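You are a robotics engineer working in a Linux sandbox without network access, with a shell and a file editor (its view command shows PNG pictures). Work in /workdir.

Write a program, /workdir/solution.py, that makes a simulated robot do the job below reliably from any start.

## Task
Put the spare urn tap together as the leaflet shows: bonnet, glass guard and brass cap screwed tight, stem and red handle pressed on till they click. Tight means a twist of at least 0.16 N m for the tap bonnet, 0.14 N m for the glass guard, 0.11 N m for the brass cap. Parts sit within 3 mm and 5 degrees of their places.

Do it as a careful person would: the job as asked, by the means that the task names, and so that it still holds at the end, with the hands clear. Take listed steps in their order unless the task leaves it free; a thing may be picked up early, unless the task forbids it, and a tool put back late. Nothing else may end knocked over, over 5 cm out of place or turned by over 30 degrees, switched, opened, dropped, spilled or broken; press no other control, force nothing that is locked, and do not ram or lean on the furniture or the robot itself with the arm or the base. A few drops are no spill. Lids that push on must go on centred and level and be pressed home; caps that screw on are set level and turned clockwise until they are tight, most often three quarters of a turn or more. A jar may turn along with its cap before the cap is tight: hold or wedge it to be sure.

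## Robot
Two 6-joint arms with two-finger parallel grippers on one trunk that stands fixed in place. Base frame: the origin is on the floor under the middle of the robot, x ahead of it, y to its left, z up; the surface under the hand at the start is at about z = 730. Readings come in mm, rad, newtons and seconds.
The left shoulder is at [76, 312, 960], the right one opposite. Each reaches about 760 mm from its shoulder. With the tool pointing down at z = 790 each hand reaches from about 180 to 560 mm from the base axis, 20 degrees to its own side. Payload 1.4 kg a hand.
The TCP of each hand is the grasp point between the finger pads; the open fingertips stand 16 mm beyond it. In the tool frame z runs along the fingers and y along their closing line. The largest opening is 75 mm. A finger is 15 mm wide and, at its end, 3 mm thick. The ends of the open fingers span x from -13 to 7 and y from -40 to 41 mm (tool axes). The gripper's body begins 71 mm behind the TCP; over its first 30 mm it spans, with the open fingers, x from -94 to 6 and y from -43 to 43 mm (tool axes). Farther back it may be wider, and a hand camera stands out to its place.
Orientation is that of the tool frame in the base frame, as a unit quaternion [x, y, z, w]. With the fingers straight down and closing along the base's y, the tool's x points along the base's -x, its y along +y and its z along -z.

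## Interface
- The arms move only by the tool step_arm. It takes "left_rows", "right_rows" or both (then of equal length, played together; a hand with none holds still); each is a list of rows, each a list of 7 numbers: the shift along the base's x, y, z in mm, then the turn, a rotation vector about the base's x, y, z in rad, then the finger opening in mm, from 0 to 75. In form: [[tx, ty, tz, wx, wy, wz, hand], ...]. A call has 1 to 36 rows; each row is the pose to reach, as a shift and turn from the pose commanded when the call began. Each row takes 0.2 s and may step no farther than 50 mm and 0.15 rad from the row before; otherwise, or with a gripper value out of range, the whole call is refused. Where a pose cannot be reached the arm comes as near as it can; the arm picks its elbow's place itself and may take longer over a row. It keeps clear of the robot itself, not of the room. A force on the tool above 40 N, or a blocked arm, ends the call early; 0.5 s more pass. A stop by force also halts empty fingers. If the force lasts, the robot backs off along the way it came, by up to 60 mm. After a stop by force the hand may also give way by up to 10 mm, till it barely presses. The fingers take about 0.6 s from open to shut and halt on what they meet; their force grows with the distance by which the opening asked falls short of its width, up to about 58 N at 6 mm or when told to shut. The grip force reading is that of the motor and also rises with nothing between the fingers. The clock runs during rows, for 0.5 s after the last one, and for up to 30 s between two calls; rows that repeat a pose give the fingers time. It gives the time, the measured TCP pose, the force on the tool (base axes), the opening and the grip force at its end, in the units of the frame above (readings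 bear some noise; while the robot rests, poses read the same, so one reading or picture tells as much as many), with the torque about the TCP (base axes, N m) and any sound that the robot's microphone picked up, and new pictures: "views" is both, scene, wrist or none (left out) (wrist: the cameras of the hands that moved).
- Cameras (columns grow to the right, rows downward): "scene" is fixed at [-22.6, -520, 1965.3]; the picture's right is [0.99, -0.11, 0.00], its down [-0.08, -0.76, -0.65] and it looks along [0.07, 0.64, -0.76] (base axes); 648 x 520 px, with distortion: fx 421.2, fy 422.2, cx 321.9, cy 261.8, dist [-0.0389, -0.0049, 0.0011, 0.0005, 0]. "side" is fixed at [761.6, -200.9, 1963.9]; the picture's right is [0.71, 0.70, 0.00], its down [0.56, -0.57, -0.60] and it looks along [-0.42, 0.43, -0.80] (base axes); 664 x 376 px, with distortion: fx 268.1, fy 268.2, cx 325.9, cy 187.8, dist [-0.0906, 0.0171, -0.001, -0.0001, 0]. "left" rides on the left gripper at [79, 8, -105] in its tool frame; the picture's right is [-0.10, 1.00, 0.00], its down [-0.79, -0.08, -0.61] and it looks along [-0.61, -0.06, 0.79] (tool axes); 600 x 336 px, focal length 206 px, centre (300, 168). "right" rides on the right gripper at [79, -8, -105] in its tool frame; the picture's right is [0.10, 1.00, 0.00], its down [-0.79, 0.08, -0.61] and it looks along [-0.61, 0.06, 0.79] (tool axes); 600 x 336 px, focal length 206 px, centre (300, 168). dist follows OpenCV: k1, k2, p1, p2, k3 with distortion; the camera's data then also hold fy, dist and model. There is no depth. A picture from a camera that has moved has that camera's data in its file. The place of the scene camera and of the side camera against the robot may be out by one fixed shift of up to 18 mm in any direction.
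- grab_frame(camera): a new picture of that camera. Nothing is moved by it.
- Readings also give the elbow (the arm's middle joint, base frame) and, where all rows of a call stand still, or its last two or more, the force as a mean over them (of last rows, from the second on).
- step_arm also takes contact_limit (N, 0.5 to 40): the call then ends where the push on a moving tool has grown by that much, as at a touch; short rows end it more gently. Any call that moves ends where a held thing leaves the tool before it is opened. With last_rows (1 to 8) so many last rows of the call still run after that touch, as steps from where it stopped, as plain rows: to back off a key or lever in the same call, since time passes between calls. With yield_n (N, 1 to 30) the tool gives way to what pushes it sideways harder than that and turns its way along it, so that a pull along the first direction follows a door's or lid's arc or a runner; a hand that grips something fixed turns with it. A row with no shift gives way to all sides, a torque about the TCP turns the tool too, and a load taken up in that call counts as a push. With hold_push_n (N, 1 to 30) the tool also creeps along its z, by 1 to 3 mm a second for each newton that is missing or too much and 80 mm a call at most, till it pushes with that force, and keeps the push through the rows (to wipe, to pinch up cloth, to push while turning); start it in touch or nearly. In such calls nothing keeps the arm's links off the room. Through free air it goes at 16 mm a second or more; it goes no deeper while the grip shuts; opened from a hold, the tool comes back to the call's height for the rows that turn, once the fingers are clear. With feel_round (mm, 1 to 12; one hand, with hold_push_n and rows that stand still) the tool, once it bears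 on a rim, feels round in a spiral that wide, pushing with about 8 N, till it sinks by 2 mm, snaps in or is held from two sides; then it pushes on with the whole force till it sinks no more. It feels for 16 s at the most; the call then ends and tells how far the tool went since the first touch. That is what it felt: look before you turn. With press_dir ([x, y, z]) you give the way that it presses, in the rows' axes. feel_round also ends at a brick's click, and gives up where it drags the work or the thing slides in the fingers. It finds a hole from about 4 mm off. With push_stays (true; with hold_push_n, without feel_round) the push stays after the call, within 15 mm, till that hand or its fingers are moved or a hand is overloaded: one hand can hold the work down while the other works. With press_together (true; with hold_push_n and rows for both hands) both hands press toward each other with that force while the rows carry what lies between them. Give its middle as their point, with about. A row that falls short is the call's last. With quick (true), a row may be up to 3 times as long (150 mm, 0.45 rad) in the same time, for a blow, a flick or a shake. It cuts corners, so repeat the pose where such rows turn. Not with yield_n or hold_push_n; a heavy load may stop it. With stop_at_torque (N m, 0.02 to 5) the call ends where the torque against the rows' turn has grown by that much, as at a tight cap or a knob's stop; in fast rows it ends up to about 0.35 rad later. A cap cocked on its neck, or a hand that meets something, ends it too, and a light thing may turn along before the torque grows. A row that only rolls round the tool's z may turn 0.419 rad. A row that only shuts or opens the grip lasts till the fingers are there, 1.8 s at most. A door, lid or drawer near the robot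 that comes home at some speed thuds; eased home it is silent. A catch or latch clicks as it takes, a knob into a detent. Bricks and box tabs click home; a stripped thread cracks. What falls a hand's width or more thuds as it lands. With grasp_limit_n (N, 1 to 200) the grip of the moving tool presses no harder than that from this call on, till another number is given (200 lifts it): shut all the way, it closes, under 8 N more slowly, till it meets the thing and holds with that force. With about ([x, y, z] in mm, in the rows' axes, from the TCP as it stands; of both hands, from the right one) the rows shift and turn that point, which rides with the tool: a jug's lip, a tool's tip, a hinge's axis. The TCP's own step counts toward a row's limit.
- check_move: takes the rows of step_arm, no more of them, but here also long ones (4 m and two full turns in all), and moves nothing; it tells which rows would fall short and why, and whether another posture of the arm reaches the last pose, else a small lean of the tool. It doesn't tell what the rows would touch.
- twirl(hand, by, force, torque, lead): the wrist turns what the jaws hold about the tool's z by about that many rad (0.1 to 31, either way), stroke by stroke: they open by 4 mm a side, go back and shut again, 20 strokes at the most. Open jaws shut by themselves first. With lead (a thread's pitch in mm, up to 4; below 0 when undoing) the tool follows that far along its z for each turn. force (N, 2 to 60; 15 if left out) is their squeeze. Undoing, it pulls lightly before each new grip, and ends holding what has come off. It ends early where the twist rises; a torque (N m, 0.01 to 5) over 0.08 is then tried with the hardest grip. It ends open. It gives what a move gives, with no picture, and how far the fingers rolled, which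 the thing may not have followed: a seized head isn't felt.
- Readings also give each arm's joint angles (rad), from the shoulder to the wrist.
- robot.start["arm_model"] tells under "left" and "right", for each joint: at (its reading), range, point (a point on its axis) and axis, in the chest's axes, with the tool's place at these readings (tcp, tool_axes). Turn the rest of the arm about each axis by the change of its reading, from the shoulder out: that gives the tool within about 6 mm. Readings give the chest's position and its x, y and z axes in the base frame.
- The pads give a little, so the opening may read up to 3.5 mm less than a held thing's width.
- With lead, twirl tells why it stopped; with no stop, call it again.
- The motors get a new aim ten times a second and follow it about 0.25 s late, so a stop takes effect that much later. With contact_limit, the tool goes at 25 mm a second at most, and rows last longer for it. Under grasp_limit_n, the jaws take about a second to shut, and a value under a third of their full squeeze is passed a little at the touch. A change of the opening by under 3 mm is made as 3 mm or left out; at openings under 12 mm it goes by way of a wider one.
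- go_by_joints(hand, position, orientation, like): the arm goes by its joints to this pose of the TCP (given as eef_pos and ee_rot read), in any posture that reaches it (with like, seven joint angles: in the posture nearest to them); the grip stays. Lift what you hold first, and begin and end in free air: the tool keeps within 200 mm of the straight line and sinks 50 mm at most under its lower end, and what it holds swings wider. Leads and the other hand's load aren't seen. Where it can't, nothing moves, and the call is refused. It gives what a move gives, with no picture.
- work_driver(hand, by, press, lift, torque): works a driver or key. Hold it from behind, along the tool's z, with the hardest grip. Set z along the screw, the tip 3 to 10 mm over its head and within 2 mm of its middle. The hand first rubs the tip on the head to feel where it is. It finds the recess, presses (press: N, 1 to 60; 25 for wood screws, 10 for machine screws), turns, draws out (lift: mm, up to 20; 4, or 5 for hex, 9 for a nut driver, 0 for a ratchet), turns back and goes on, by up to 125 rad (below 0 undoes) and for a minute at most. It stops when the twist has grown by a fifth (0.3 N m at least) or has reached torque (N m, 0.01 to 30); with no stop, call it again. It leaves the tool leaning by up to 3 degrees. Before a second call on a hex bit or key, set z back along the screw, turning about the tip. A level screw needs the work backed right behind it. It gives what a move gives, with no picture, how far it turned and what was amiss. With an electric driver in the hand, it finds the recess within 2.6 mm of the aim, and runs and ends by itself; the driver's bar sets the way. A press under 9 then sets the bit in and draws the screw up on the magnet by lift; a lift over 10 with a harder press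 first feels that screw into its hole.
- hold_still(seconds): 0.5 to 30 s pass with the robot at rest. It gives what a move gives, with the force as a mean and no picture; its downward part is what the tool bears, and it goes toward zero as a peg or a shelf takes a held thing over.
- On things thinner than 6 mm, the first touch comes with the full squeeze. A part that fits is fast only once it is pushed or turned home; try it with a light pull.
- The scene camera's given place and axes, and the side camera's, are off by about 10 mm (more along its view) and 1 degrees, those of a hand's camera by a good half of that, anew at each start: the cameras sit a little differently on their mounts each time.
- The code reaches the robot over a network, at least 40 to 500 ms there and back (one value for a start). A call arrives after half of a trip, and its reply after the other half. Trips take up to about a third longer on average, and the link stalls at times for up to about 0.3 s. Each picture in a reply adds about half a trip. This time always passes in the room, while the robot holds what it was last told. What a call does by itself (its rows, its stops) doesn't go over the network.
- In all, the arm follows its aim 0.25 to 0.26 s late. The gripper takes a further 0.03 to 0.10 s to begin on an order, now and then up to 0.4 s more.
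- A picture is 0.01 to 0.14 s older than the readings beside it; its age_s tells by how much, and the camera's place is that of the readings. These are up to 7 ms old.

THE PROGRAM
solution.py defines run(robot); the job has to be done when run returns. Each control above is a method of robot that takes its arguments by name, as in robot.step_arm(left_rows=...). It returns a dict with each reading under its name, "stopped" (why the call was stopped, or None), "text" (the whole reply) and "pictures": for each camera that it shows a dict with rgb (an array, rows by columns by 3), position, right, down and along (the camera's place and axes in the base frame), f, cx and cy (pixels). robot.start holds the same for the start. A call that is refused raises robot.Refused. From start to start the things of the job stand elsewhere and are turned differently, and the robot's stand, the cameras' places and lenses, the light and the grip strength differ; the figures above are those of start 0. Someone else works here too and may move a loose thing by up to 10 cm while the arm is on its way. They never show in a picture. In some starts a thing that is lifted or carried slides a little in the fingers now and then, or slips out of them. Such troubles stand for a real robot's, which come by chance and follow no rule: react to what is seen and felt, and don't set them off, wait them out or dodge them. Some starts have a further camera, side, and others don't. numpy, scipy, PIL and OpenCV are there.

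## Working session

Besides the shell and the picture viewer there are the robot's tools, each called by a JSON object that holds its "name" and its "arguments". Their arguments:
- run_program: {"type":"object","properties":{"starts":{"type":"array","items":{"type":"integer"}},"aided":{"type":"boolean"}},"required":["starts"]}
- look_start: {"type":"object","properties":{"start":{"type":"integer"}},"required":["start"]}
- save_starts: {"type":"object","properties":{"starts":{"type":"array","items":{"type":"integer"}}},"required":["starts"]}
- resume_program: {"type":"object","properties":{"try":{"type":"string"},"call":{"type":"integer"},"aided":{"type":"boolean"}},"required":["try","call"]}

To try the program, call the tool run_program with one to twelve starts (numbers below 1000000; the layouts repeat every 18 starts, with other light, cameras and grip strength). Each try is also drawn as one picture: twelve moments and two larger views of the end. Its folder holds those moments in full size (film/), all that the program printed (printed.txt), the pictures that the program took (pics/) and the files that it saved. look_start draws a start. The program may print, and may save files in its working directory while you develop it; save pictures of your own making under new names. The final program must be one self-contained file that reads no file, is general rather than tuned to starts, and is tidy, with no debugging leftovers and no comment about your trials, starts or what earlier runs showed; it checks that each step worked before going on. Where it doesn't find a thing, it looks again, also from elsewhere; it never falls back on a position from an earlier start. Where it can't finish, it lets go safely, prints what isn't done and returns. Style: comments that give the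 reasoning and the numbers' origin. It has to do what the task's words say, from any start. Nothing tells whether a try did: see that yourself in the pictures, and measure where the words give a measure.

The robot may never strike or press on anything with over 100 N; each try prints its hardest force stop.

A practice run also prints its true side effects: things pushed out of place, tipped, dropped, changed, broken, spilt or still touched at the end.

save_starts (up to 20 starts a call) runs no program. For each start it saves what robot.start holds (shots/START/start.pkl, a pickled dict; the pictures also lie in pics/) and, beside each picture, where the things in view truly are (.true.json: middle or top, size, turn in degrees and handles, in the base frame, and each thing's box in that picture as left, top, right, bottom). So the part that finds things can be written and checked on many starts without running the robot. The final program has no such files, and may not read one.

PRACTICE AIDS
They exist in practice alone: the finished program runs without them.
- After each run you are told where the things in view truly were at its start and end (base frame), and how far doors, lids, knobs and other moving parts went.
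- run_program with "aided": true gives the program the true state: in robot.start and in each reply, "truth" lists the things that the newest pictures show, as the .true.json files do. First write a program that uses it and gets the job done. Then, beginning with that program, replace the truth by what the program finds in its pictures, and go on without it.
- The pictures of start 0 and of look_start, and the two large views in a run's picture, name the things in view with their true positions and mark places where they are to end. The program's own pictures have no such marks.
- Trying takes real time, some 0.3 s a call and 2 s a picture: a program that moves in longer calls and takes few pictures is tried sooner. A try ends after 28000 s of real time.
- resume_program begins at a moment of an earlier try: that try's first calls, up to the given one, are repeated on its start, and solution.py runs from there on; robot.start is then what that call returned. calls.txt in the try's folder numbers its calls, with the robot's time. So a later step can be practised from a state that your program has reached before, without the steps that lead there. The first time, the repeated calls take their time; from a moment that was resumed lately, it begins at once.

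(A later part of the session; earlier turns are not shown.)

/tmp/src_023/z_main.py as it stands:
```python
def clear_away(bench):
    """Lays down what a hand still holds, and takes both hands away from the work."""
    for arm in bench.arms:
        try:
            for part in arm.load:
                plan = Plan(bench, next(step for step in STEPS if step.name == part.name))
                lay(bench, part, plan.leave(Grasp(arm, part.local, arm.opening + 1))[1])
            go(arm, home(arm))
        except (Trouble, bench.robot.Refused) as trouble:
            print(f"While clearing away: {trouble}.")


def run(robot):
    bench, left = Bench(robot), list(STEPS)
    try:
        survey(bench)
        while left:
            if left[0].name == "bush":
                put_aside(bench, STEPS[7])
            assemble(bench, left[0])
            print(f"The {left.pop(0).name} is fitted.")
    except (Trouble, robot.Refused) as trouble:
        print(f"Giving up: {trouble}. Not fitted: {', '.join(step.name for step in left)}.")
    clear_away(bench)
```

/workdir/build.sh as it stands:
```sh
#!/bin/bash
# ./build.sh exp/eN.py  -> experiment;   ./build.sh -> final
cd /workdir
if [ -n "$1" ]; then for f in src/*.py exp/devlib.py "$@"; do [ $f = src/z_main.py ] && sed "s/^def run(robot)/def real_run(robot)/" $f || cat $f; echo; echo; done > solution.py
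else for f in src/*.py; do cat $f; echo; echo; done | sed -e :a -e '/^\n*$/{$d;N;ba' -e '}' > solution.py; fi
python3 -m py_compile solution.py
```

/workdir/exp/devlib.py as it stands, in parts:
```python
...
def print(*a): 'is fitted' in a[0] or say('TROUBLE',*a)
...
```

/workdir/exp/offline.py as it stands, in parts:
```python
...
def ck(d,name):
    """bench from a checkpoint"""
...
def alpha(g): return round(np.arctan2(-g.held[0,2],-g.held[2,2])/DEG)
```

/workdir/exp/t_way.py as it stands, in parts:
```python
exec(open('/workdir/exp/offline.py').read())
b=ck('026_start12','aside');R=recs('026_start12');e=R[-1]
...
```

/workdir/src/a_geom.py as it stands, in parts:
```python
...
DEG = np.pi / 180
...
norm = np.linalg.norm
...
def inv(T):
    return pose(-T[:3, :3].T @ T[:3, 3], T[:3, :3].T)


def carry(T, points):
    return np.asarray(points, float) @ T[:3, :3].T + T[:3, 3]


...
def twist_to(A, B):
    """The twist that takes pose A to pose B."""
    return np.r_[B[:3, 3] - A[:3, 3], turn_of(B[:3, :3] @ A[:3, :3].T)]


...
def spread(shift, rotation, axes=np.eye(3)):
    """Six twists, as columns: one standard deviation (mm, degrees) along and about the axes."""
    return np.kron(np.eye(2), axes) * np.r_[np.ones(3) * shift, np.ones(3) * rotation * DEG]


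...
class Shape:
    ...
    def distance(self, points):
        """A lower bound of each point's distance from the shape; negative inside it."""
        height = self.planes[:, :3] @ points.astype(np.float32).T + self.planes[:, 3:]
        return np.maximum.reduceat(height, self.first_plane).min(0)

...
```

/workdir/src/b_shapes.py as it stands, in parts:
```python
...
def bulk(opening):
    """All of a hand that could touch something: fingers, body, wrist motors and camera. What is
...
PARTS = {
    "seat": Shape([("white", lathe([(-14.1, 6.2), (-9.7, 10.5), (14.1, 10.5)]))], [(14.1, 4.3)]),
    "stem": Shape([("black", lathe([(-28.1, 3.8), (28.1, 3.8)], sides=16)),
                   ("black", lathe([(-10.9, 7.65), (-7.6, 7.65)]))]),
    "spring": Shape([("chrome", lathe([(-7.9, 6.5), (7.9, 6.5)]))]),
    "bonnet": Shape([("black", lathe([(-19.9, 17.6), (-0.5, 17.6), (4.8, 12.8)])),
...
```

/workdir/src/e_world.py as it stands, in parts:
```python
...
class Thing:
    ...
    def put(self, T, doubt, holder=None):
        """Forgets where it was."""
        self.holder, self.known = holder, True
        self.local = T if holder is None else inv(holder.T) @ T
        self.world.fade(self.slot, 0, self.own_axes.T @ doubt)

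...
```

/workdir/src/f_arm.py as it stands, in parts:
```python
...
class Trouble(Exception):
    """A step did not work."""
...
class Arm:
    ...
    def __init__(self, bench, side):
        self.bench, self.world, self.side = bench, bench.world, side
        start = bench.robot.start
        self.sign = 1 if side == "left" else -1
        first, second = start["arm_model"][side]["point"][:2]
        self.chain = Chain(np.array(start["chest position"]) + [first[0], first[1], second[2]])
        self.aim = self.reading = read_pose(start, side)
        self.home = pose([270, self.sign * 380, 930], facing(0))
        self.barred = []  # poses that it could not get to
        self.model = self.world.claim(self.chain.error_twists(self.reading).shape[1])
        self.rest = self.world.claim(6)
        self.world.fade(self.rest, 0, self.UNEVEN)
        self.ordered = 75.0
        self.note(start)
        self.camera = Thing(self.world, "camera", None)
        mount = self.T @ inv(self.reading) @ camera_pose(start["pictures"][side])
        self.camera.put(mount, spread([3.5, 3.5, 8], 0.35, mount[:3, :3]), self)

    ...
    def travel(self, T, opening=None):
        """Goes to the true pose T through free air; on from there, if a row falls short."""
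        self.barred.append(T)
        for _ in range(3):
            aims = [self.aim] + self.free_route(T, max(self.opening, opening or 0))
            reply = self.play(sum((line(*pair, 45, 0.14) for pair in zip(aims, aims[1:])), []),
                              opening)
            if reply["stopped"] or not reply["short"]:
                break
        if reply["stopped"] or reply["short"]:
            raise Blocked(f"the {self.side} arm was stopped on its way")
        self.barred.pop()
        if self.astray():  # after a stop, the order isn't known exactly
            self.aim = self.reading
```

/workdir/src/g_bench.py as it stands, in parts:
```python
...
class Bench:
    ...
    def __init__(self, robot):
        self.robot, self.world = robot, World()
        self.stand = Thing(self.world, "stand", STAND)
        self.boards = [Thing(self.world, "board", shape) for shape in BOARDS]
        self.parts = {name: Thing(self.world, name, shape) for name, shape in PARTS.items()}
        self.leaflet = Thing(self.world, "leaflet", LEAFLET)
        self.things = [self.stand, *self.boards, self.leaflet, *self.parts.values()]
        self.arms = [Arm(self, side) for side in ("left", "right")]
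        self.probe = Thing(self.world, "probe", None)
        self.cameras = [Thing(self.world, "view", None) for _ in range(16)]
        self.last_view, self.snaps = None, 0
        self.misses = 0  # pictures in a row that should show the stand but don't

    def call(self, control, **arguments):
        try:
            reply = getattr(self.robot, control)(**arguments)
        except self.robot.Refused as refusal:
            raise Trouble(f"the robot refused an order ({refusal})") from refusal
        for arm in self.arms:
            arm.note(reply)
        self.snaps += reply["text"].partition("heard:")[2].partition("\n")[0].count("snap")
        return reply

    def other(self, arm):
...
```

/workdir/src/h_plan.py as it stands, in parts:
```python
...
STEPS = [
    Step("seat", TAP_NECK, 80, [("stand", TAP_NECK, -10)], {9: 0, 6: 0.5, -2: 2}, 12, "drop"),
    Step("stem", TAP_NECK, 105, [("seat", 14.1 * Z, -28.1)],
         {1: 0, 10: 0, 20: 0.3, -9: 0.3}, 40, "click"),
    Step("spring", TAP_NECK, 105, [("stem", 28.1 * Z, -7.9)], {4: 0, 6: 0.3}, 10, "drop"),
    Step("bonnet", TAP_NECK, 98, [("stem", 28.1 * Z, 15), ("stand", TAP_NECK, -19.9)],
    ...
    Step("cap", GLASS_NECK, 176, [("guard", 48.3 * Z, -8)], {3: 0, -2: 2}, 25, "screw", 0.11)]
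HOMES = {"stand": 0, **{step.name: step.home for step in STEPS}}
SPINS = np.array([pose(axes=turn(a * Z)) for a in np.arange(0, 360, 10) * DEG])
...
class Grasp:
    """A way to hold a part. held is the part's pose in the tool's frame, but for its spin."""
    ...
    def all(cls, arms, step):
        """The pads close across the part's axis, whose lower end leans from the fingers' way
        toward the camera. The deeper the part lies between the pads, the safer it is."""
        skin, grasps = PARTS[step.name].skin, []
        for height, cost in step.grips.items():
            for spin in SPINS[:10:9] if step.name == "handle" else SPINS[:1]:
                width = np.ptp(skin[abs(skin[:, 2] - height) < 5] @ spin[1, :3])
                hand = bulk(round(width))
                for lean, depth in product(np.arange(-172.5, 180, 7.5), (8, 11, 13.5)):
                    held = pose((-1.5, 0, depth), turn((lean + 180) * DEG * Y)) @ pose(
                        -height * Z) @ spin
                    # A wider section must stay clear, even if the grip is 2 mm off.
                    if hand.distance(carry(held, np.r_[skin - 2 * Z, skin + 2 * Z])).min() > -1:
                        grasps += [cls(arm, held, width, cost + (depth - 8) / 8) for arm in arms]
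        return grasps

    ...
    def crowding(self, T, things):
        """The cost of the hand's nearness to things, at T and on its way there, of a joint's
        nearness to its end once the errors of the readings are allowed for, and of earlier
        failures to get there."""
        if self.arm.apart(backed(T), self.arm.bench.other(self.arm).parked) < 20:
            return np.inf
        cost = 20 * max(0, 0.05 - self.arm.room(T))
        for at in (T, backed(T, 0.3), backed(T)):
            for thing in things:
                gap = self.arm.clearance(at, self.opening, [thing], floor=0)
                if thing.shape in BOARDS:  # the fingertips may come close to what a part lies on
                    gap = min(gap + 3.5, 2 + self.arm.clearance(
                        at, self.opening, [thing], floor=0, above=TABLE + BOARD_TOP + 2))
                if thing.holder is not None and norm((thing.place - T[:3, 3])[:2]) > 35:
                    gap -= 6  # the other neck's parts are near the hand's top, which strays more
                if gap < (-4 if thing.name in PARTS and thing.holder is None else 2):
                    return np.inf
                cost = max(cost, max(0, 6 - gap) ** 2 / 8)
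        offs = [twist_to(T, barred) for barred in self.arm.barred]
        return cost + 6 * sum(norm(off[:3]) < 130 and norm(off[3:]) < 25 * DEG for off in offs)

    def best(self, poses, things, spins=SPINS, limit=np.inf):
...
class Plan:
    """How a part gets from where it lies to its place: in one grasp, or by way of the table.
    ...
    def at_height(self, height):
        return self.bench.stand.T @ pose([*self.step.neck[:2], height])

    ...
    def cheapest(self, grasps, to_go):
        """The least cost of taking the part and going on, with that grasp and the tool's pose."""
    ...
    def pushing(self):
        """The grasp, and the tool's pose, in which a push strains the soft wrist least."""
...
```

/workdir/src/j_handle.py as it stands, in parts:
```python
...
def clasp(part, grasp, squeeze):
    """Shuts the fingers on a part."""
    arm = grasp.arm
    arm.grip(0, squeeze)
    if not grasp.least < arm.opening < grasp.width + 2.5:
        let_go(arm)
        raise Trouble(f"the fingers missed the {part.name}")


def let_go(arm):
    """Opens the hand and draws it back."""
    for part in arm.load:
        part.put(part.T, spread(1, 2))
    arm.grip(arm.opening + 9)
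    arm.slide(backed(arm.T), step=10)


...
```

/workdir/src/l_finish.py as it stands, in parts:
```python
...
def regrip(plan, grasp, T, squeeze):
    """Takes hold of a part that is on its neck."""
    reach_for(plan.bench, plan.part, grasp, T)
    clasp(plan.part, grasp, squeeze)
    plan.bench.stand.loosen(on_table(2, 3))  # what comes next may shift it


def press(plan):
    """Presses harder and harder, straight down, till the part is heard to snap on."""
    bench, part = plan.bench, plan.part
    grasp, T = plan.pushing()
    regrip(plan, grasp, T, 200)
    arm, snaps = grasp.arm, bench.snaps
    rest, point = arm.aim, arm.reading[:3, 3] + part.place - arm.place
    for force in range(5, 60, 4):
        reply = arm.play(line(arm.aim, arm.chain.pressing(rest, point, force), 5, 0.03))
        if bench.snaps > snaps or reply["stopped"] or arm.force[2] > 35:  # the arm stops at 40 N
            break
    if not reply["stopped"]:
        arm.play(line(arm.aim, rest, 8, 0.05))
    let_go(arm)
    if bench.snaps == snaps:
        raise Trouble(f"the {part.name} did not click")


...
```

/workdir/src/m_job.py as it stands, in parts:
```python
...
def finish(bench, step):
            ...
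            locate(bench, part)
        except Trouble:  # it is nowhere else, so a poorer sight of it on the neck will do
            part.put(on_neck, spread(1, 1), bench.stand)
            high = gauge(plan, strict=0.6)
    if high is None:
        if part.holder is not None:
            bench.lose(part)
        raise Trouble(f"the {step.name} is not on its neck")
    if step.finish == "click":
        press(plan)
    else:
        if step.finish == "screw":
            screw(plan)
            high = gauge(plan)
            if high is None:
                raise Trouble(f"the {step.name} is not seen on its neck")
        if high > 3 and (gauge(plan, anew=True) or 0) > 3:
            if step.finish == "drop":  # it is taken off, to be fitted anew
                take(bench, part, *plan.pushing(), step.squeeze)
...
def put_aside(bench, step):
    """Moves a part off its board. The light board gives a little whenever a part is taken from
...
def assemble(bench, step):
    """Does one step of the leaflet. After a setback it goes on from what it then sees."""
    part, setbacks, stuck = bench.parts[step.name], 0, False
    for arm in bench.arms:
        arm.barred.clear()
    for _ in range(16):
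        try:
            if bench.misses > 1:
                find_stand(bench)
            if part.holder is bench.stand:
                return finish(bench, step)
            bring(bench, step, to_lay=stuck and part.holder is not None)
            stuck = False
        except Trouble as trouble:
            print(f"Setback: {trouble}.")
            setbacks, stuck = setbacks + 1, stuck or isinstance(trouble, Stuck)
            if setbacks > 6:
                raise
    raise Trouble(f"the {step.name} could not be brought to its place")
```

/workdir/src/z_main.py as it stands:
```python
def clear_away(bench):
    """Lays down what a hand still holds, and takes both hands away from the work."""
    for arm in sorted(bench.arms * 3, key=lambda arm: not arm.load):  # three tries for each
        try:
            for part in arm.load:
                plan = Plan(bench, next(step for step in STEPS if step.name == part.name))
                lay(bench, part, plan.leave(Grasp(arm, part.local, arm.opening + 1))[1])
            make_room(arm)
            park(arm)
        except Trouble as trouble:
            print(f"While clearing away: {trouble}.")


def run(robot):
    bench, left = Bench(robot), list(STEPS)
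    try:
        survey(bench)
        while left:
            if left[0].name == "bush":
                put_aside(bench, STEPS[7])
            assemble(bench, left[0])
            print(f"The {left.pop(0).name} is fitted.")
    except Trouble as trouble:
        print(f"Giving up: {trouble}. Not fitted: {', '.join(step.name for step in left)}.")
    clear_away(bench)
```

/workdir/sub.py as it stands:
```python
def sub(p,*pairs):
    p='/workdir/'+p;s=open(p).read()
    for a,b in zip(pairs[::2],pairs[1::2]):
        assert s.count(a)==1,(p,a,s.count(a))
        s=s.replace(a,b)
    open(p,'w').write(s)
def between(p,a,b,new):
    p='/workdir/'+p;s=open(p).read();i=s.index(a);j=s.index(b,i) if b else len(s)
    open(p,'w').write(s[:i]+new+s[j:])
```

```bash
cd /workdir && ./build.sh && cmp solution.py final_v1.py && echo same; ls runs | tail -3
```

```text
same
030_start1811
030_start1812
031_start1809
```

```bash
cd /workdir && export OMP_NUM_THREADS=1 && python3 - <<'E'
exec(open('exp/offline.py').read())
for step in STEPS:
    shape=PARTS[step.name];skin=np.r_[shape.skin,shape.corners];gs=Grasp.all([0],step);out={}
    for g in gs:
        pts=carry(g.held,np.r_[skin-2*Z,skin+2*Z]);w=g.width/2+1
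        wide=pts[abs(pts[:,1])>w];wide[:,1]=round(g.width)/2+1
        bad=len(wide) and bulk(round(g.width)).distance(wide).min()<0
        h=round(float((carry(inv(g.held),[-1.5,0,11])[2])),0)
        hh=min(step.grips,key=lambda x:min(norm(carry(g.held,x*Z)-[-1.5,0,d]) for d in(8,11,13.5)))
        o=out.setdefault((hh,round(g.width)),[0,[]]);o[0]+=1
        if bad: o[1].append(alpha(g))
    print(step.name,{k:(v[0],len(v[1]),sorted(set(v[1]))[:12]) for k,v in out.items()})
E
```

```text
seat {(9, 21): (141, 0, []), (6, 21): (141, 0, []), (-2, 21): (141, 0, [])}
stem {(1, 7): (101, 70, [-142, -135, -128, -120, -113, -105, -98, -90, -82, -75, -68, -60]), (10, 7): (114, 21, [-142, -135, -128, -120, -113, -105, -98, -90, 142]), (20, 7): (118, 11, [-135, -128, -120, -113, -105, 158]), (-9, 15): (141, 0, [])}
spring {(4, 13): (141, 0, []), (6, 13): (141, 0, [])}
bonnet {(-7, 35): (141, 0, []), (17, 24): (91, 11, [-98, -90, -82, -75, -68, 128])}
handle {(5, 10): (113, 25, [-135, -128, -120, -113, -105, -98, -90, -82, 135, 142]), (5, 17): (141, 0, []), (16, 10): (120, 11, [-135, -128, -120, -113, 158]), (16, 17): (141, 0, []), (-5, 10): (78, 72, [-142, -135, -128, -120, -113, -105, -98, -90, -82, -75, -68, -60]), (-5, 17): (141, 0, [])}
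bush {(6, 20): (141, 0, []), (-2, 19): (141, 0, [])}
tube {(15, 12): (141, 0, []), (30, 12): (125, 0, []), (0, 12): (141, 0, [])}
guard {(5, 25): (126, 4, [-128, -120]), (20, 25): (124, 0, []), (33, 25): (116, 0, [])}
cap {(3, 31): (141, 0, []), (-2, 31): (141, 0, [])}
```

```bash
cd /workdir && export OMP_NUM_THREADS=1 && cat > exp/t_plan3.py <<'E'
exec(open('/workdir/exp/offline.py').read())
# planning costs for stem and handle from the checkpoints of aided runs
for d in sys.argv[1:]:
    out=[]
    for k,ckn in ((1,'seat'),(3,'spring'),(4,'bonnet')):
        b=ck(d,ckn);step=STEPS[k];plan=Plan(b,step)
        if plan.part.known:
            c,g,T=plan.cheapest(plan.grasps,plan.to_go);out.append(f'{step.name[:3]} {c:.1f}')
        if step.finish=='click':
            plan.part.put(plan.at_height(step.home+1),spread(1,1),b.stand)
            try: g,T=plan.pushing();out.append(f'push {g.arm.side[0]}{alpha(g)}/z{g.held[2,3]:.0f}/w{g.width:.0f}')
            except Trouble: out.append('push NONE')
    print(d[-7:],*out,flush=True)
E
A="027_start20 027_start21 027_start27 027_start28 027_start29 027_start30 026_start14 026_start16"; B="028_start36 028_start37 028_start40 028_start41 028_start42 028_start51 026_start17 026_start7"
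(python3 exp/t_plan3.py $A > /tmp/o1 & python3 exp/t_plan3.py $B > /tmp/o2; wait)
python3 - <<'E'
from sub import *
sub('src/h_plan.py','''                    # A wider section must stay clear, even if the grip is 2 mm off.
                    if hand.distance(carry(held, np.r_[skin - 2 * Z, skin + 2 * Z])).min() > -1:
''','''                    # A wider section must stay clear, even if the grip is 2 mm off. The fingertips
                    # are so thin that it could reach right through them, so it is also tried as if
                    # it ended within them.
                    points = carry(held, np.r_[skin - 2 * Z, skin + 2 * Z])
                    wider = points[abs(points[:, 1]) > width / 2 + 1]
                    wider[:, 1] = round(width) / 2 + 1
                    if hand.distance(points).min() > -1 and (hand.distance(wider) > 0).all():
''')
E
(python3 exp/t_plan3.py $A > /tmp/n1 & python3 exp/t_plan3.py $B > /tmp/n2; wait); paste -d'|' <(cat /tmp/o1 /tmp/o2) <(cat /tmp/n1 /tmp/n2 | cut -c8-)
```

```text
start20 ste 3.4 push r22/z17/w7 bon 1.1 han 7.4 push r30/z12/w10| ste 3.4 push r22/z17/w7 bon 1.1 han 7.4 push r30/z12/w10
start21 ste 4.4 push l22/z17/w7 bon 1.6 han 5.7 push l30/z12/w10| ste 4.4 push l22/z17/w7 bon 1.6 han 5.7 push l30/z12/w10
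start27 ste 5.2 push l30/z17/w7 bon 1.3 han 8.3 push l38/z12/w10| ste 5.2 push l30/z17/w7 bon 1.3 han 8.3 push l38/z12/w10
start28 ste 10.7 push r30/z17/w7 bon 1.4 han 7.6 push r30/z12/w10| ste inf push r30/z17/w7 bon 1.4 han 7.6 push r30/z12/w10
start29 ste 7.1 push r22/z17/w7 bon 1.4 han 7.9 push r38/z12/w10| ste 7.2 push r22/z17/w7 bon 1.4 han 7.9 push r38/z12/w10
start30 ste 7.0 push l7/z18/w7 bon 0.9 han 7.7 push l15/z3/w10| ste 7.2 push l7/z18/w7 bon 0.9 han 7.7 push l15/z13/w17
start14 ste 4.6 push l22/z17/w7 bon 1.5 han 7.0 push r30/z12/w10| ste 4.6 push l22/z17/w7 bon 1.5 han 7.0 push r30/z12/w10
start16 ste 5.1 push l15/z18/w7 bon 1.0 han 6.9 push l15/z13/w17| ste 5.1 push l15/z18/w7 bon 1.0 han 6.9 push l15/z13/w17
start36 ste 4.2 push r22/z17/w7 bon 1.1 han 7.5 push r30/z12/w10| ste 4.2 push r22/z17/w7 bon 1.1 han 7.5 push r30/z12/w10
start37 ste 5.8 push l30/z17/w7 bon 1.2 han 6.7 push l45/z12/w10| ste 5.8 push l30/z17/w7 bon 1.2 han 6.7 push l45/z12/w10
start40 ste 5.8 push r30/z17/w7 bon 1.4 han 8.0 push r38/z12/w10| ste 5.8 push r30/z17/w7 bon 1.4 han 8.0 push r38/z12/w10
start41 ste 3.0 push l15/z18/w7 bon 1.5 han 4.3 push l22/z13/w10| ste 3.0 push l15/z18/w7 bon 1.5 han 4.3 push l22/z13/w10
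start42 ste 7.4 push r15/z12/w7 bon 1.2 han inf push r22/z3/w10| ste 7.4 push r15/z12/w7 bon 1.2 han inf push r30/z12/w10
start51 ste 4.4 push r15/z18/w7 bon 1.4 han 6.9 push r22/z13/w10| ste 4.4 push r15/z18/w7 bon 1.4 han 6.9 push r22/z13/w10
start17 ste 7.7 push l30/z17/w7 bon 1.2 han 8.3 push l30/z12/w10| ste 7.7 push l30/z17/w7 bon 1.2 han 8.3 push l30/z12/w10
_start7 ste 5.2 push l38/z16/w7 bon 1.5 han 3.4 push r45/z12/w10| ste 5.2 push l38/z16/w7 bon 1.5 han 3.4 push r45/z12/w10
```

```bash
cd /workdir && export OMP_NUM_THREADS=1 && grep -n "wider" src/h_plan.py && python3 - <<'E'
from sub import *
sub('src/h_plan.py','''                    # A wider section must stay clear, even if the grip is 2 mm off. The fingertips
                    # are so thin that it could reach right through them, so it is also tried as if
                    # it ended within them.
                    points = carry(held, np.r_[skin - 2 * Z, skin + 2 * Z])
                    wider = points[abs(points[:, 1]) > width / 2 + 1]
                    wider[:, 1] = round(width) / 2 + 1
                    if hand.distance(points).min() > -1 and (hand.distance(wider) > 0).all():
                        grasps += [cls(arm, held, width, cost + (depth - 8) / 8) for arm in arms]
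''','''                    # A wider section must stay clear, even if the grip is 2 mm off. A grasp whose
                    # pads may then just catch on one is a last resort.
                    points = carry(held, np.r_[skin - 2 * Z, skin + 2 * Z])
                    wider = points[abs(points[:, 1]) > width / 2 + 1]
                    wider[:, 1] = round(width) / 2 + 1
                    risk = (depth - 8) / 8 + 4 * (hand.distance(wider) < 0).any()
                    if hand.distance(points).min() > -1:
                        grasps += [cls(arm, held, width, cost + risk) for arm in arms]
''','''        offs = [twist_to(T, barred) for barred in self.arm.barred]
        return cost + 6 * sum(norm(off[:3]) < 130 and norm(off[3:]) < 25 * DEG for off in offs)
''','''        for failed, weight in self.arm.failures:
            off = twist_to(T, failed)
            cost += weight * (norm(off[:3]) < 130 and norm(off[3:]) < 25 * DEG)
        return cost
''','''        failures to get there."""''','''        failures in poses like it."""''')
sub('src/f_arm.py','''        self.barred = []  # poses that it could not get to
''','''        self.failures = []  # poses in which something went wrong, each with a cost of trying again
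''','''        self.barred.append(T)
''','''        self.failures.append((T, 6))  # unless it gets there
''','''        self.barred.pop()
''','''        self.failures.pop()
''')
sub('src/j_handle.py','''        let_go(arm)
        raise Trouble(f"the fingers missed''','''        arm.failures.append((arm.T, 1.5))
        let_go(arm)
        raise Trouble(f"the fingers missed''')
sub('src/l_finish.py','''    arm, snaps = grasp.arm, bench.snaps
''','''    arm = grasp.arm
''','''        if bench.snaps > snaps or reply''','''        if bench.clicked or reply''','''    if bench.snaps == snaps:
        raise Trouble(f"the {part.name} did not click")
''','''    if not bench.clicked:
        arm.failures.append((T, 1.5))
        raise Trouble(f"the {part.name} did not click")


def straighten(plan):
    """The handle spins freely with the stem, so the work beside it may have turned it. A light
    pinch squares it again."""
    plan.part.put(plan.at_height(plan.step.home), spread(0.4, 0.7), plan.bench.stand)
    for grasp in plan.grasps:
        grasp.opening = max(grasp.opening, 24)  # room for its 17 mm side, however it is turned
    grasp, T = plan.pushing()
    regrip(plan, grasp, T, 25)
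    let_go(grasp.arm)
''')
sub('src/g_bench.py','''        self.last_view, self.snaps = None, 0
''','''        self.last_view, self.clicked = None, False
''','''        self.snaps += reply["text"].partition("heard:")[2].partition("\\n")[0].count("snap")
''','''        self.clicked |= "snap" in reply["text"].partition("heard:")[2].partition("\\n")[0]
''')
sub('src/m_job.py','''    if step.finish == "click":
        press(plan)
''','''    if step.finish == "click" and not bench.clicked:
        press(plan)
''','''    for arm in bench.arms:
        arm.barred.clear()
''','''    bench.clicked = False
    for arm in bench.arms:
        arm.failures.clear()
''')
sub('src/z_main.py','''            print(f"The {left.pop(0).name} is fitted.")
    except Trouble as trouble:
        print(f"Giving up: {trouble}. Not fitted: {', '.join(step.name for step in left)}.")
''','''            print(f"The {left.pop(0).name} is fitted.")
        straighten(Plan(bench, STEP["handle"]))
    except Trouble as trouble:
        undone = ", ".join(f"fitting the {step.name}" for step in left) or "squaring the handle"
        print(f"Giving up: {trouble}. Not done: {undone}.")
''','''                put_aside(bench, STEPS[7])''','''                put_aside(bench, STEP["guard"])''',
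'''                plan = Plan(bench, next(step for step in STEPS if step.name == part.name))
''','''                plan = Plan(bench, STEP[part.name])
''')
sub('src/h_plan.py','''HOMES = {''','''STEP = {step.name: step for step in STEPS}
HOMES = {''')
E
grep -n "barred\|snaps" src/*.py exp/devlib.py
echo "snap forces:"; for d in runs/02[678]*; do grep -a -B1 "heard.*snap" $d/out.txt | grep -a "step" | sed 's/.* F \[\([^]]*\)\].*/\1/' | awk '{printf "%s ", $3}'; echo -n "| "; done; echo; grep -ah -o "heard[^']*" runs/02[678]*/out.txt | sort | uniq -c
cat > exp/t_sq.py <<'E'
exec(open('/workdir/exp/offline.py').read())
for d in sys.argv[1:]:
    b=ck(d,'cap');plan=Plan(b,STEP['handle']);plan.part.put(plan.at_height(147),spread(.4,.7),b.stand)
    for g in plan.grasps: g.opening=max(g.opening,24)
    try: g,T=plan.pushing();print(d[-7:],f'{g.arm.side[0]}{alpha(g)}/z{g.held[2,3]:.0f}/w{g.width:.0f}','crowd %.1f'%g.crowding(T,plan.things),flush=True)
    except Trouble: print(d[-7:],'NONE')
E
A="027_start20 027_start21 027_start27 027_start28 027_start29 027_start30 026_start14 026_start16"; B="028_start36 028_start37 028_start40 028_start41 028_start42 028_start51 026_start17 026_start7"
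(python3 exp/t_sq.py $A > /tmp/n1 & python3 exp/t_sq.py $B > /tmp/n2; wait); cat /tmp/n1 /tmp/n2; python3 exp/t_plan3.py 027_start28 027_start30 028_start42
```

```text
67:                    # A wider section must stay clear, even if the grip is 2 mm off. The fingertips
71:                    wider = points[abs(points[:, 1]) > width / 2 + 1]
72:                    wider[:, 1] = round(width) / 2 + 1
73:                    if hand.distance(points).min() > -1 and (hand.distance(wider) > 0).all():
snap forces:
7.3 12.1 24. 26. | 20.4 20.8 27.1 28.7 | 22.1 23.8 15.4 19.3 | 19.9 23.2 25.4 24.2 | | 17.7 20. 19.7 21.2 | 10.5 14.4 19. 21.3 | 22.7 24.7 18.1 19.3 | 13.1 15.5 20.8 22.4 | 13.3 13.6 13.5 17.5 | 19.8 20.6 17.9 20.8 | 25.3 28. 18.1 19.8 | 17.1 20. 24. 26.2 | 20. 24.1 21.9 22. | 11.2 16.1 9.5 10.3 | 21.4 22.3 13.1 14. | 18.1 21.3 14.4 15.8 | 9.4 15.9 18.5 21.6 | 
     34 heard: snap
start20 r30/z12/w10 crowd 0.0
start21 l30/z12/w10 crowd 0.0
start27 l38/z12/w10 crowd 0.0
start28 r30/z12/w10 crowd 0.0
start29 r38/z12/w10 crowd 0.0
start30 l15/z13/w17 crowd 0.0
start14 r30/z12/w10 crowd 0.0
start16 l15/z13/w17 crowd 0.0
start36 r30/z12/w10 crowd 0.0
start37 l45/z12/w10 crowd 0.0
start40 r38/z12/w10 crowd 0.0
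start41 l22/z13/w10 crowd 0.0
start42 r30/z12/w10 crowd 0.0
start51 r22/z13/w10 crowd 0.0
start17 l30/z12/w10 crowd 0.0
_start7 r45/z12/w10 crowd 0.0
start28 ste 18.7 push r30/z17/w7 bon 1.4 han 7.6 push r30/z12/w10
start30 ste 7.2 push l7/z18/w7 bon 0.9 han 7.7 push l15/z13/w17
start42 ste 7.4 push r15/z12/w7 bon 1.2 han inf push r30/z12/w10
```

```bash
cd /workdir && ls && cat build.sh && awk 'length>100' src/*.py | head && wc -l src/*.py
```

```text
__pycache__
build.sh
cal
dev.py
exp
final_v1.py
mont.py
pics
runs
shots
solution.py
src
start0
sub.py
tools.py
#!/bin/bash
# ./build.sh exp/eN.py  -> experiment;   ./build.sh -> final
cd /workdir
if [ -n "$1" ]; then for f in src/*.py exp/devlib.py "$@"; do [ $f = src/z_main.py ] && sed "s/^def run(robot)/def real_run(robot)/" $f || cat $f; echo; echo; done > solution.py
else for f in src/*.py; do cat $f; echo; echo; done | sed -e :a -e '/^\n*$/{$d;N;ba' -e '}' > solution.py; fi
python3 -m py_compile solution.py
   187 src/a_geom.py
    98 src/b_shapes.py
   334 src/c_vision.py
   102 src/d_kinematics.py
   117 src/e_world.py
   286 src/f_arm.py
   299 src/g_bench.py
   297 src/h_plan.py
   204 src/i_find.py
   101 src/j_handle.py
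   126 src/k_fit.py
   133 src/l_finish.py
    86 src/m_job.py
    27 src/z_main.py
  2397 total
```

```bash
cd /workdir && cat src/l_finish.py src/m_job.py src/z_main.py
```

```text
# ----------------------------------------------------------------------------------------------
# Pressing and screwing a part home, and checking it
# ----------------------------------------------------------------------------------------------
PUSH = 2.0  # N downward while screwing
EARLY = 35  # degrees into a stroke


def gauge(plan, anew=False, strict=1.0):
    """How far above its home a part on its neck is seen to be; None if it isn't seen there. With
    anew, the cameras don't look from where they are."""
    bench, part, step = plan.bench, plan.part, plan.step
    heights = np.arange(step.home, max(part.place[2] - bench.stand.place[2], step.home) + 4, 4)
    points = carry(plan.at_height(step.home), lathe([(part.shape.corners[:, 2].max(), 8)], sides=8))
    least = strict * (0.3 if part.name == "spring" else 0.4)  # an empty neck gives up to 0.15

    def seen(arm):
        doubt = spread([0.3, 0.3, 3 + len(heights)], 1)
        part.put(plan.at_height(heights.mean()), doubt, bench.stand)
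        return bench.sight(bench.look(arm), part, least, map(plan.at_height, heights)).good

    def merit(sights):
        return np.exp(-((sights[:, 2] + 0.55) / 0.3) ** 2)  # some 35 degrees down

    arms = sorted(bench.arms, key=lambda arm: norm(arm.camera.place - part.place))
    near = [arm for arm in arms if norm(arm.camera.place - part.place) < 240 and not anew]
    if any(map(seen, near)) or any(
            go_to_see(arm, points, merit, bench.parts.values()) and seen(arm) for arm in arms):
        return part.place[2] - bench.stand.place[2] - step.home
    return None


def regrip(plan, grasp, T, squeeze):
    """Takes hold of a part that is on its neck."""
    reach_for(plan.bench, plan.part, grasp, T)
    clasp(plan.part, grasp, squeeze)
    plan.bench.stand.loosen(on_table(2, 3))  # what comes next may shift it


def press(plan):
    """Presses harder and harder, straight down, till the part is heard to snap on."""
    bench, part = plan.bench, plan.part
    grasp, T = plan.pushing()
    regrip(plan, grasp, T, 200)
    arm = grasp.arm
    rest, point = arm.aim, arm.reading[:3, 3] + part.place - arm.place
    for force in range(5, 60, 4):
        reply = arm.play(line(arm.aim, arm.chain.pressing(rest, point, force), 5, 0.03))
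        if bench.clicked or reply["stopped"] or arm.force[2] > 35:  # the arm stops at 40 N
            break
    if not reply["stopped"]:
        arm.play(line(arm.aim, rest, 8, 0.05))
    let_go(arm)
    if not bench.clicked:
        arm.failures.append((T, 1.5))
        raise Trouble(f"the {part.name} did not click")


def straighten(plan):
    """The handle spins freely with the stem, so the work beside it may have turned it. A light
    pinch squares it again."""
    plan.part.put(plan.at_height(plan.step.home), spread(0.4, 0.7), plan.bench.stand)
    for grasp in plan.grasps:
        grasp.opening = max(grasp.opening, 24)  # room for its 17 mm side, however it is turned
    grasp, T = plan.pushing()
    regrip(plan, grasp, T, 25)
    let_go(grasp.arm)


def stroke(plan, grasp, span):
    """Turns the part in the hand clockwise by up to span degrees. Returns how far it went, and
    whether the part then resisted with its tight twist. Unless that was early in the stroke, the
    hand opens and goes back.

    The hand leans, so it goes round the part's axis on a cone. The grip is light enough to slip
    at about 0.6 N m, before the stand would turn along."""
    arm, first, axis = grasp.arm, grasp.arm.T, plan.part.place
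    lead = twist_to(arm.reading_at(first), arm.aim)

    def order(angle, push):
        T = turned_about(first, axis, turn(-angle * DEG * Z))
        aim = moved(arm.reading_at(T), lead)
        return arm.chain.pressing(aim, aim[:3, 3] + axis - T[:3, 3], push)

    def angle_now():
        return -turn_of(arm.T[:3, :3] @ first[:3, :3].T)[2] / DEG

    def twist_at(angle):
        """The torque on the hand about the part's axis; the wrist's friction adds up to 0.15."""
        arm.play(line(arm.aim, order(angle, PUSH), 10, 0.05))
        return arm.torque[2] + np.cross(arm.place - axis, arm.force)[2] / 1000

    arm.play([order(0, PUSH)])
    reply = arm.play([order(angle, PUSH) for angle in range(5, span + 1, 5)], stop_at_torque=0.25)
    at = angle_now()
    firm = reply["stopped"] and np.median(
        [twist_at(at + more) for more in (3, 6, 9)]) > plan.step.tight + 0.17
    end = angle_now()
    arm.play(line(arm.aim, order(end, 0), 10, 0.05))
    if not (firm and at < EARLY):
        arm.grip(grasp.opening)
        arm.play([order(angle, 0) for angle in np.linspace(end, 0, int(abs(end) / 6) + 2)[1:]])
    return at, firm


def screw(plan):
    """Turns the part clockwise, stroke by stroke, till it is tight. A hand that meets something
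    feels a twist too, so only one that comes early in a stroke counts."""
    bench, part, step = plan.bench, plan.part, plan.step
    grasp, tools = plan.turning()
    regrip(plan, grasp, tools[0], step.squeeze)
    arm, axes, span = grasp.arm, tools[0][:3, :3], 10 * (len(tools) - 1)
    stand, turned = bench.stand.T, 0
    for _ in range(60):
        at, firm = stroke(plan, grasp, span)
        if firm and at < EARLY:
            return let_go(arm)
        if firm:
            span = max(EARLY + 5, int(at) - 20)
        # The part has sunk, and the stand may have crept: the hand is centred anew.
        sunk = np.clip(part.local[2, 3] - step.home, 0, PITCH * max(0, at) / 360)
        part.local = shifted(part.local, -sunk * Z)
        part.loosen(spread([0, 0, 0.3], 0))
        bench.stand.loosen(on_table(1.5, 2))
        bench.look(bench.other(arm))  # the near camera sees too little of the stand
        bench.sight(bench.look(arm), part, 0.7 * plainness(part))
        drift, turned = twist_to(stand, bench.stand.T), turned + at
        if (bench.misses > 1 or norm(drift[:3]) > 12 or abs(drift[5]) > 8 * DEG
                or turned > 360 * (THREAD / PITCH + 2)):
            break
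        arm.glide(pose(part.place - axes @ grasp.held[:3, 3], axes), step=5, touch=np.inf)
        clasp(part, grasp, step.squeeze)
    let_go(arm)
    raise Trouble(f"the {part.name} is not tight yet")
# ----------------------------------------------------------------------------------------------
# The job
# ----------------------------------------------------------------------------------------------
def bring(bench, step, to_lay=False):
    """Takes the part, and either fits it or lays it where it can be taken in a better way."""
    part = bench.parts[step.name]
    if part.holder is None:
        locate(bench, part)
    plan = Plan(bench, step)
    if part.holder is None:
        take(bench, part, *plan.take(to_lay), step.squeeze)
    grasp = Grasp(part.holder, part.local, part.holder.opening + 1)
    (fit_cost, fit_pose), (lay_cost, lay_pose) = plan.fitting(grasp), plan.leave(grasp)
    if fit_cost < lay_cost + 1 and not to_lay:
        Fitting(plan, grasp, fit_pose).run()
    else:
        lay(bench, part, lay_pose)


def finish(bench, step):
    """Brings a part that is on its neck home, and checks that it is."""
    plan = Plan(bench, step)
    part, high = plan.part, gauge(plan)
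    if high is None:
        on_neck = part.T
        bench.lose(part)
        try:
            locate(bench, part)
        except Trouble:  # it is nowhere else, so a poorer sight of it on the neck will do
            part.put(on_neck, spread(1, 1), bench.stand)
            high = gauge(plan, strict=0.6)
    if high is None:
        if part.holder is not None:
            bench.lose(part)
        raise Trouble(f"the {step.name} is not on its neck")
    if step.finish == "click" and not bench.clicked:
        press(plan)
    else:
        if step.finish == "screw":
            screw(plan)
            high = gauge(plan)
            if high is None:
                raise Trouble(f"the {step.name} is not seen on its neck")
        if high > 3 and (gauge(plan, anew=True) or 0) > 3:
            if step.finish == "drop":  # it is taken off, to be fitted anew
                take(bench, part, *plan.pushing(), step.squeeze)
            raise Trouble(f"the {step.name} sits {high:.0f} mm too high")
    part.put(shifted(part.T, (bench.stand.place[2] + step.home - part.place[2]) * Z),
             spread(0.4, 0.7), bench.stand)


def put_aside(bench, step):
    """Moves a part off its board. The light board gives a little whenever a part is taken from
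    it, and that is enough to set the guard rolling over its edge and off the table."""
    part = bench.parts[step.name]
    for _ in range(4):
        try:
            if part.holder is None and part.known and all(
                    board.shape.distance(carry(inv(board.T) @ part.T, part.shape.corners)).min() > 6
                    for board in bench.boards):
                return
            bring(bench, step, to_lay=True)
        except Trouble as trouble:
            print(f"Setback: {trouble}.")


def assemble(bench, step):
    """Does one step of the leaflet. After a setback it goes on from what it then sees."""
    part, setbacks, stuck = bench.parts[step.name], 0, False
    bench.clicked = False
    for arm in bench.arms:
        arm.failures.clear()
    for _ in range(16):
        try:
            if bench.misses > 1:
                find_stand(bench)
            if part.holder is bench.stand:
                return finish(bench, step)
            bring(bench, step, to_lay=stuck and part.holder is not None)
            stuck = False
        except Trouble as trouble:
            print(f"Setback: {trouble}.")
            setbacks, stuck = setbacks + 1, stuck or isinstance(trouble, Stuck)
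            if setbacks > 6:
                raise
    raise Trouble(f"the {step.name} could not be brought to its place")
def clear_away(bench):
    """Lays down what a hand still holds, and takes both hands away from the work."""
    for arm in sorted(bench.arms * 3, key=lambda arm: not arm.load):  # three tries for each
        try:
            for part in arm.load:
                plan = Plan(bench, STEP[part.name])
                lay(bench, part, plan.leave(Grasp(arm, part.local, arm.opening + 1))[1])
            make_room(arm)
            park(arm)
        except Trouble as trouble:
            print(f"While clearing away: {trouble}.")


def run(robot):
    bench, left = Bench(robot), list(STEPS)
    try:
        survey(bench)
        while left:
            if left[0].name == "bush":
                put_aside(bench, STEP["guard"])
            assemble(bench, left[0])
            print(f"The {left.pop(0).name} is fitted.")
        straighten(Plan(bench, STEP["handle"]))
    except Trouble as trouble:
        undone = ", ".join(f"fitting the {step.name}" for step in left) or "squaring the handle"
        print(f"Giving up: {trouble}. Not done: {undone}.")
    clear_away(bench)
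```

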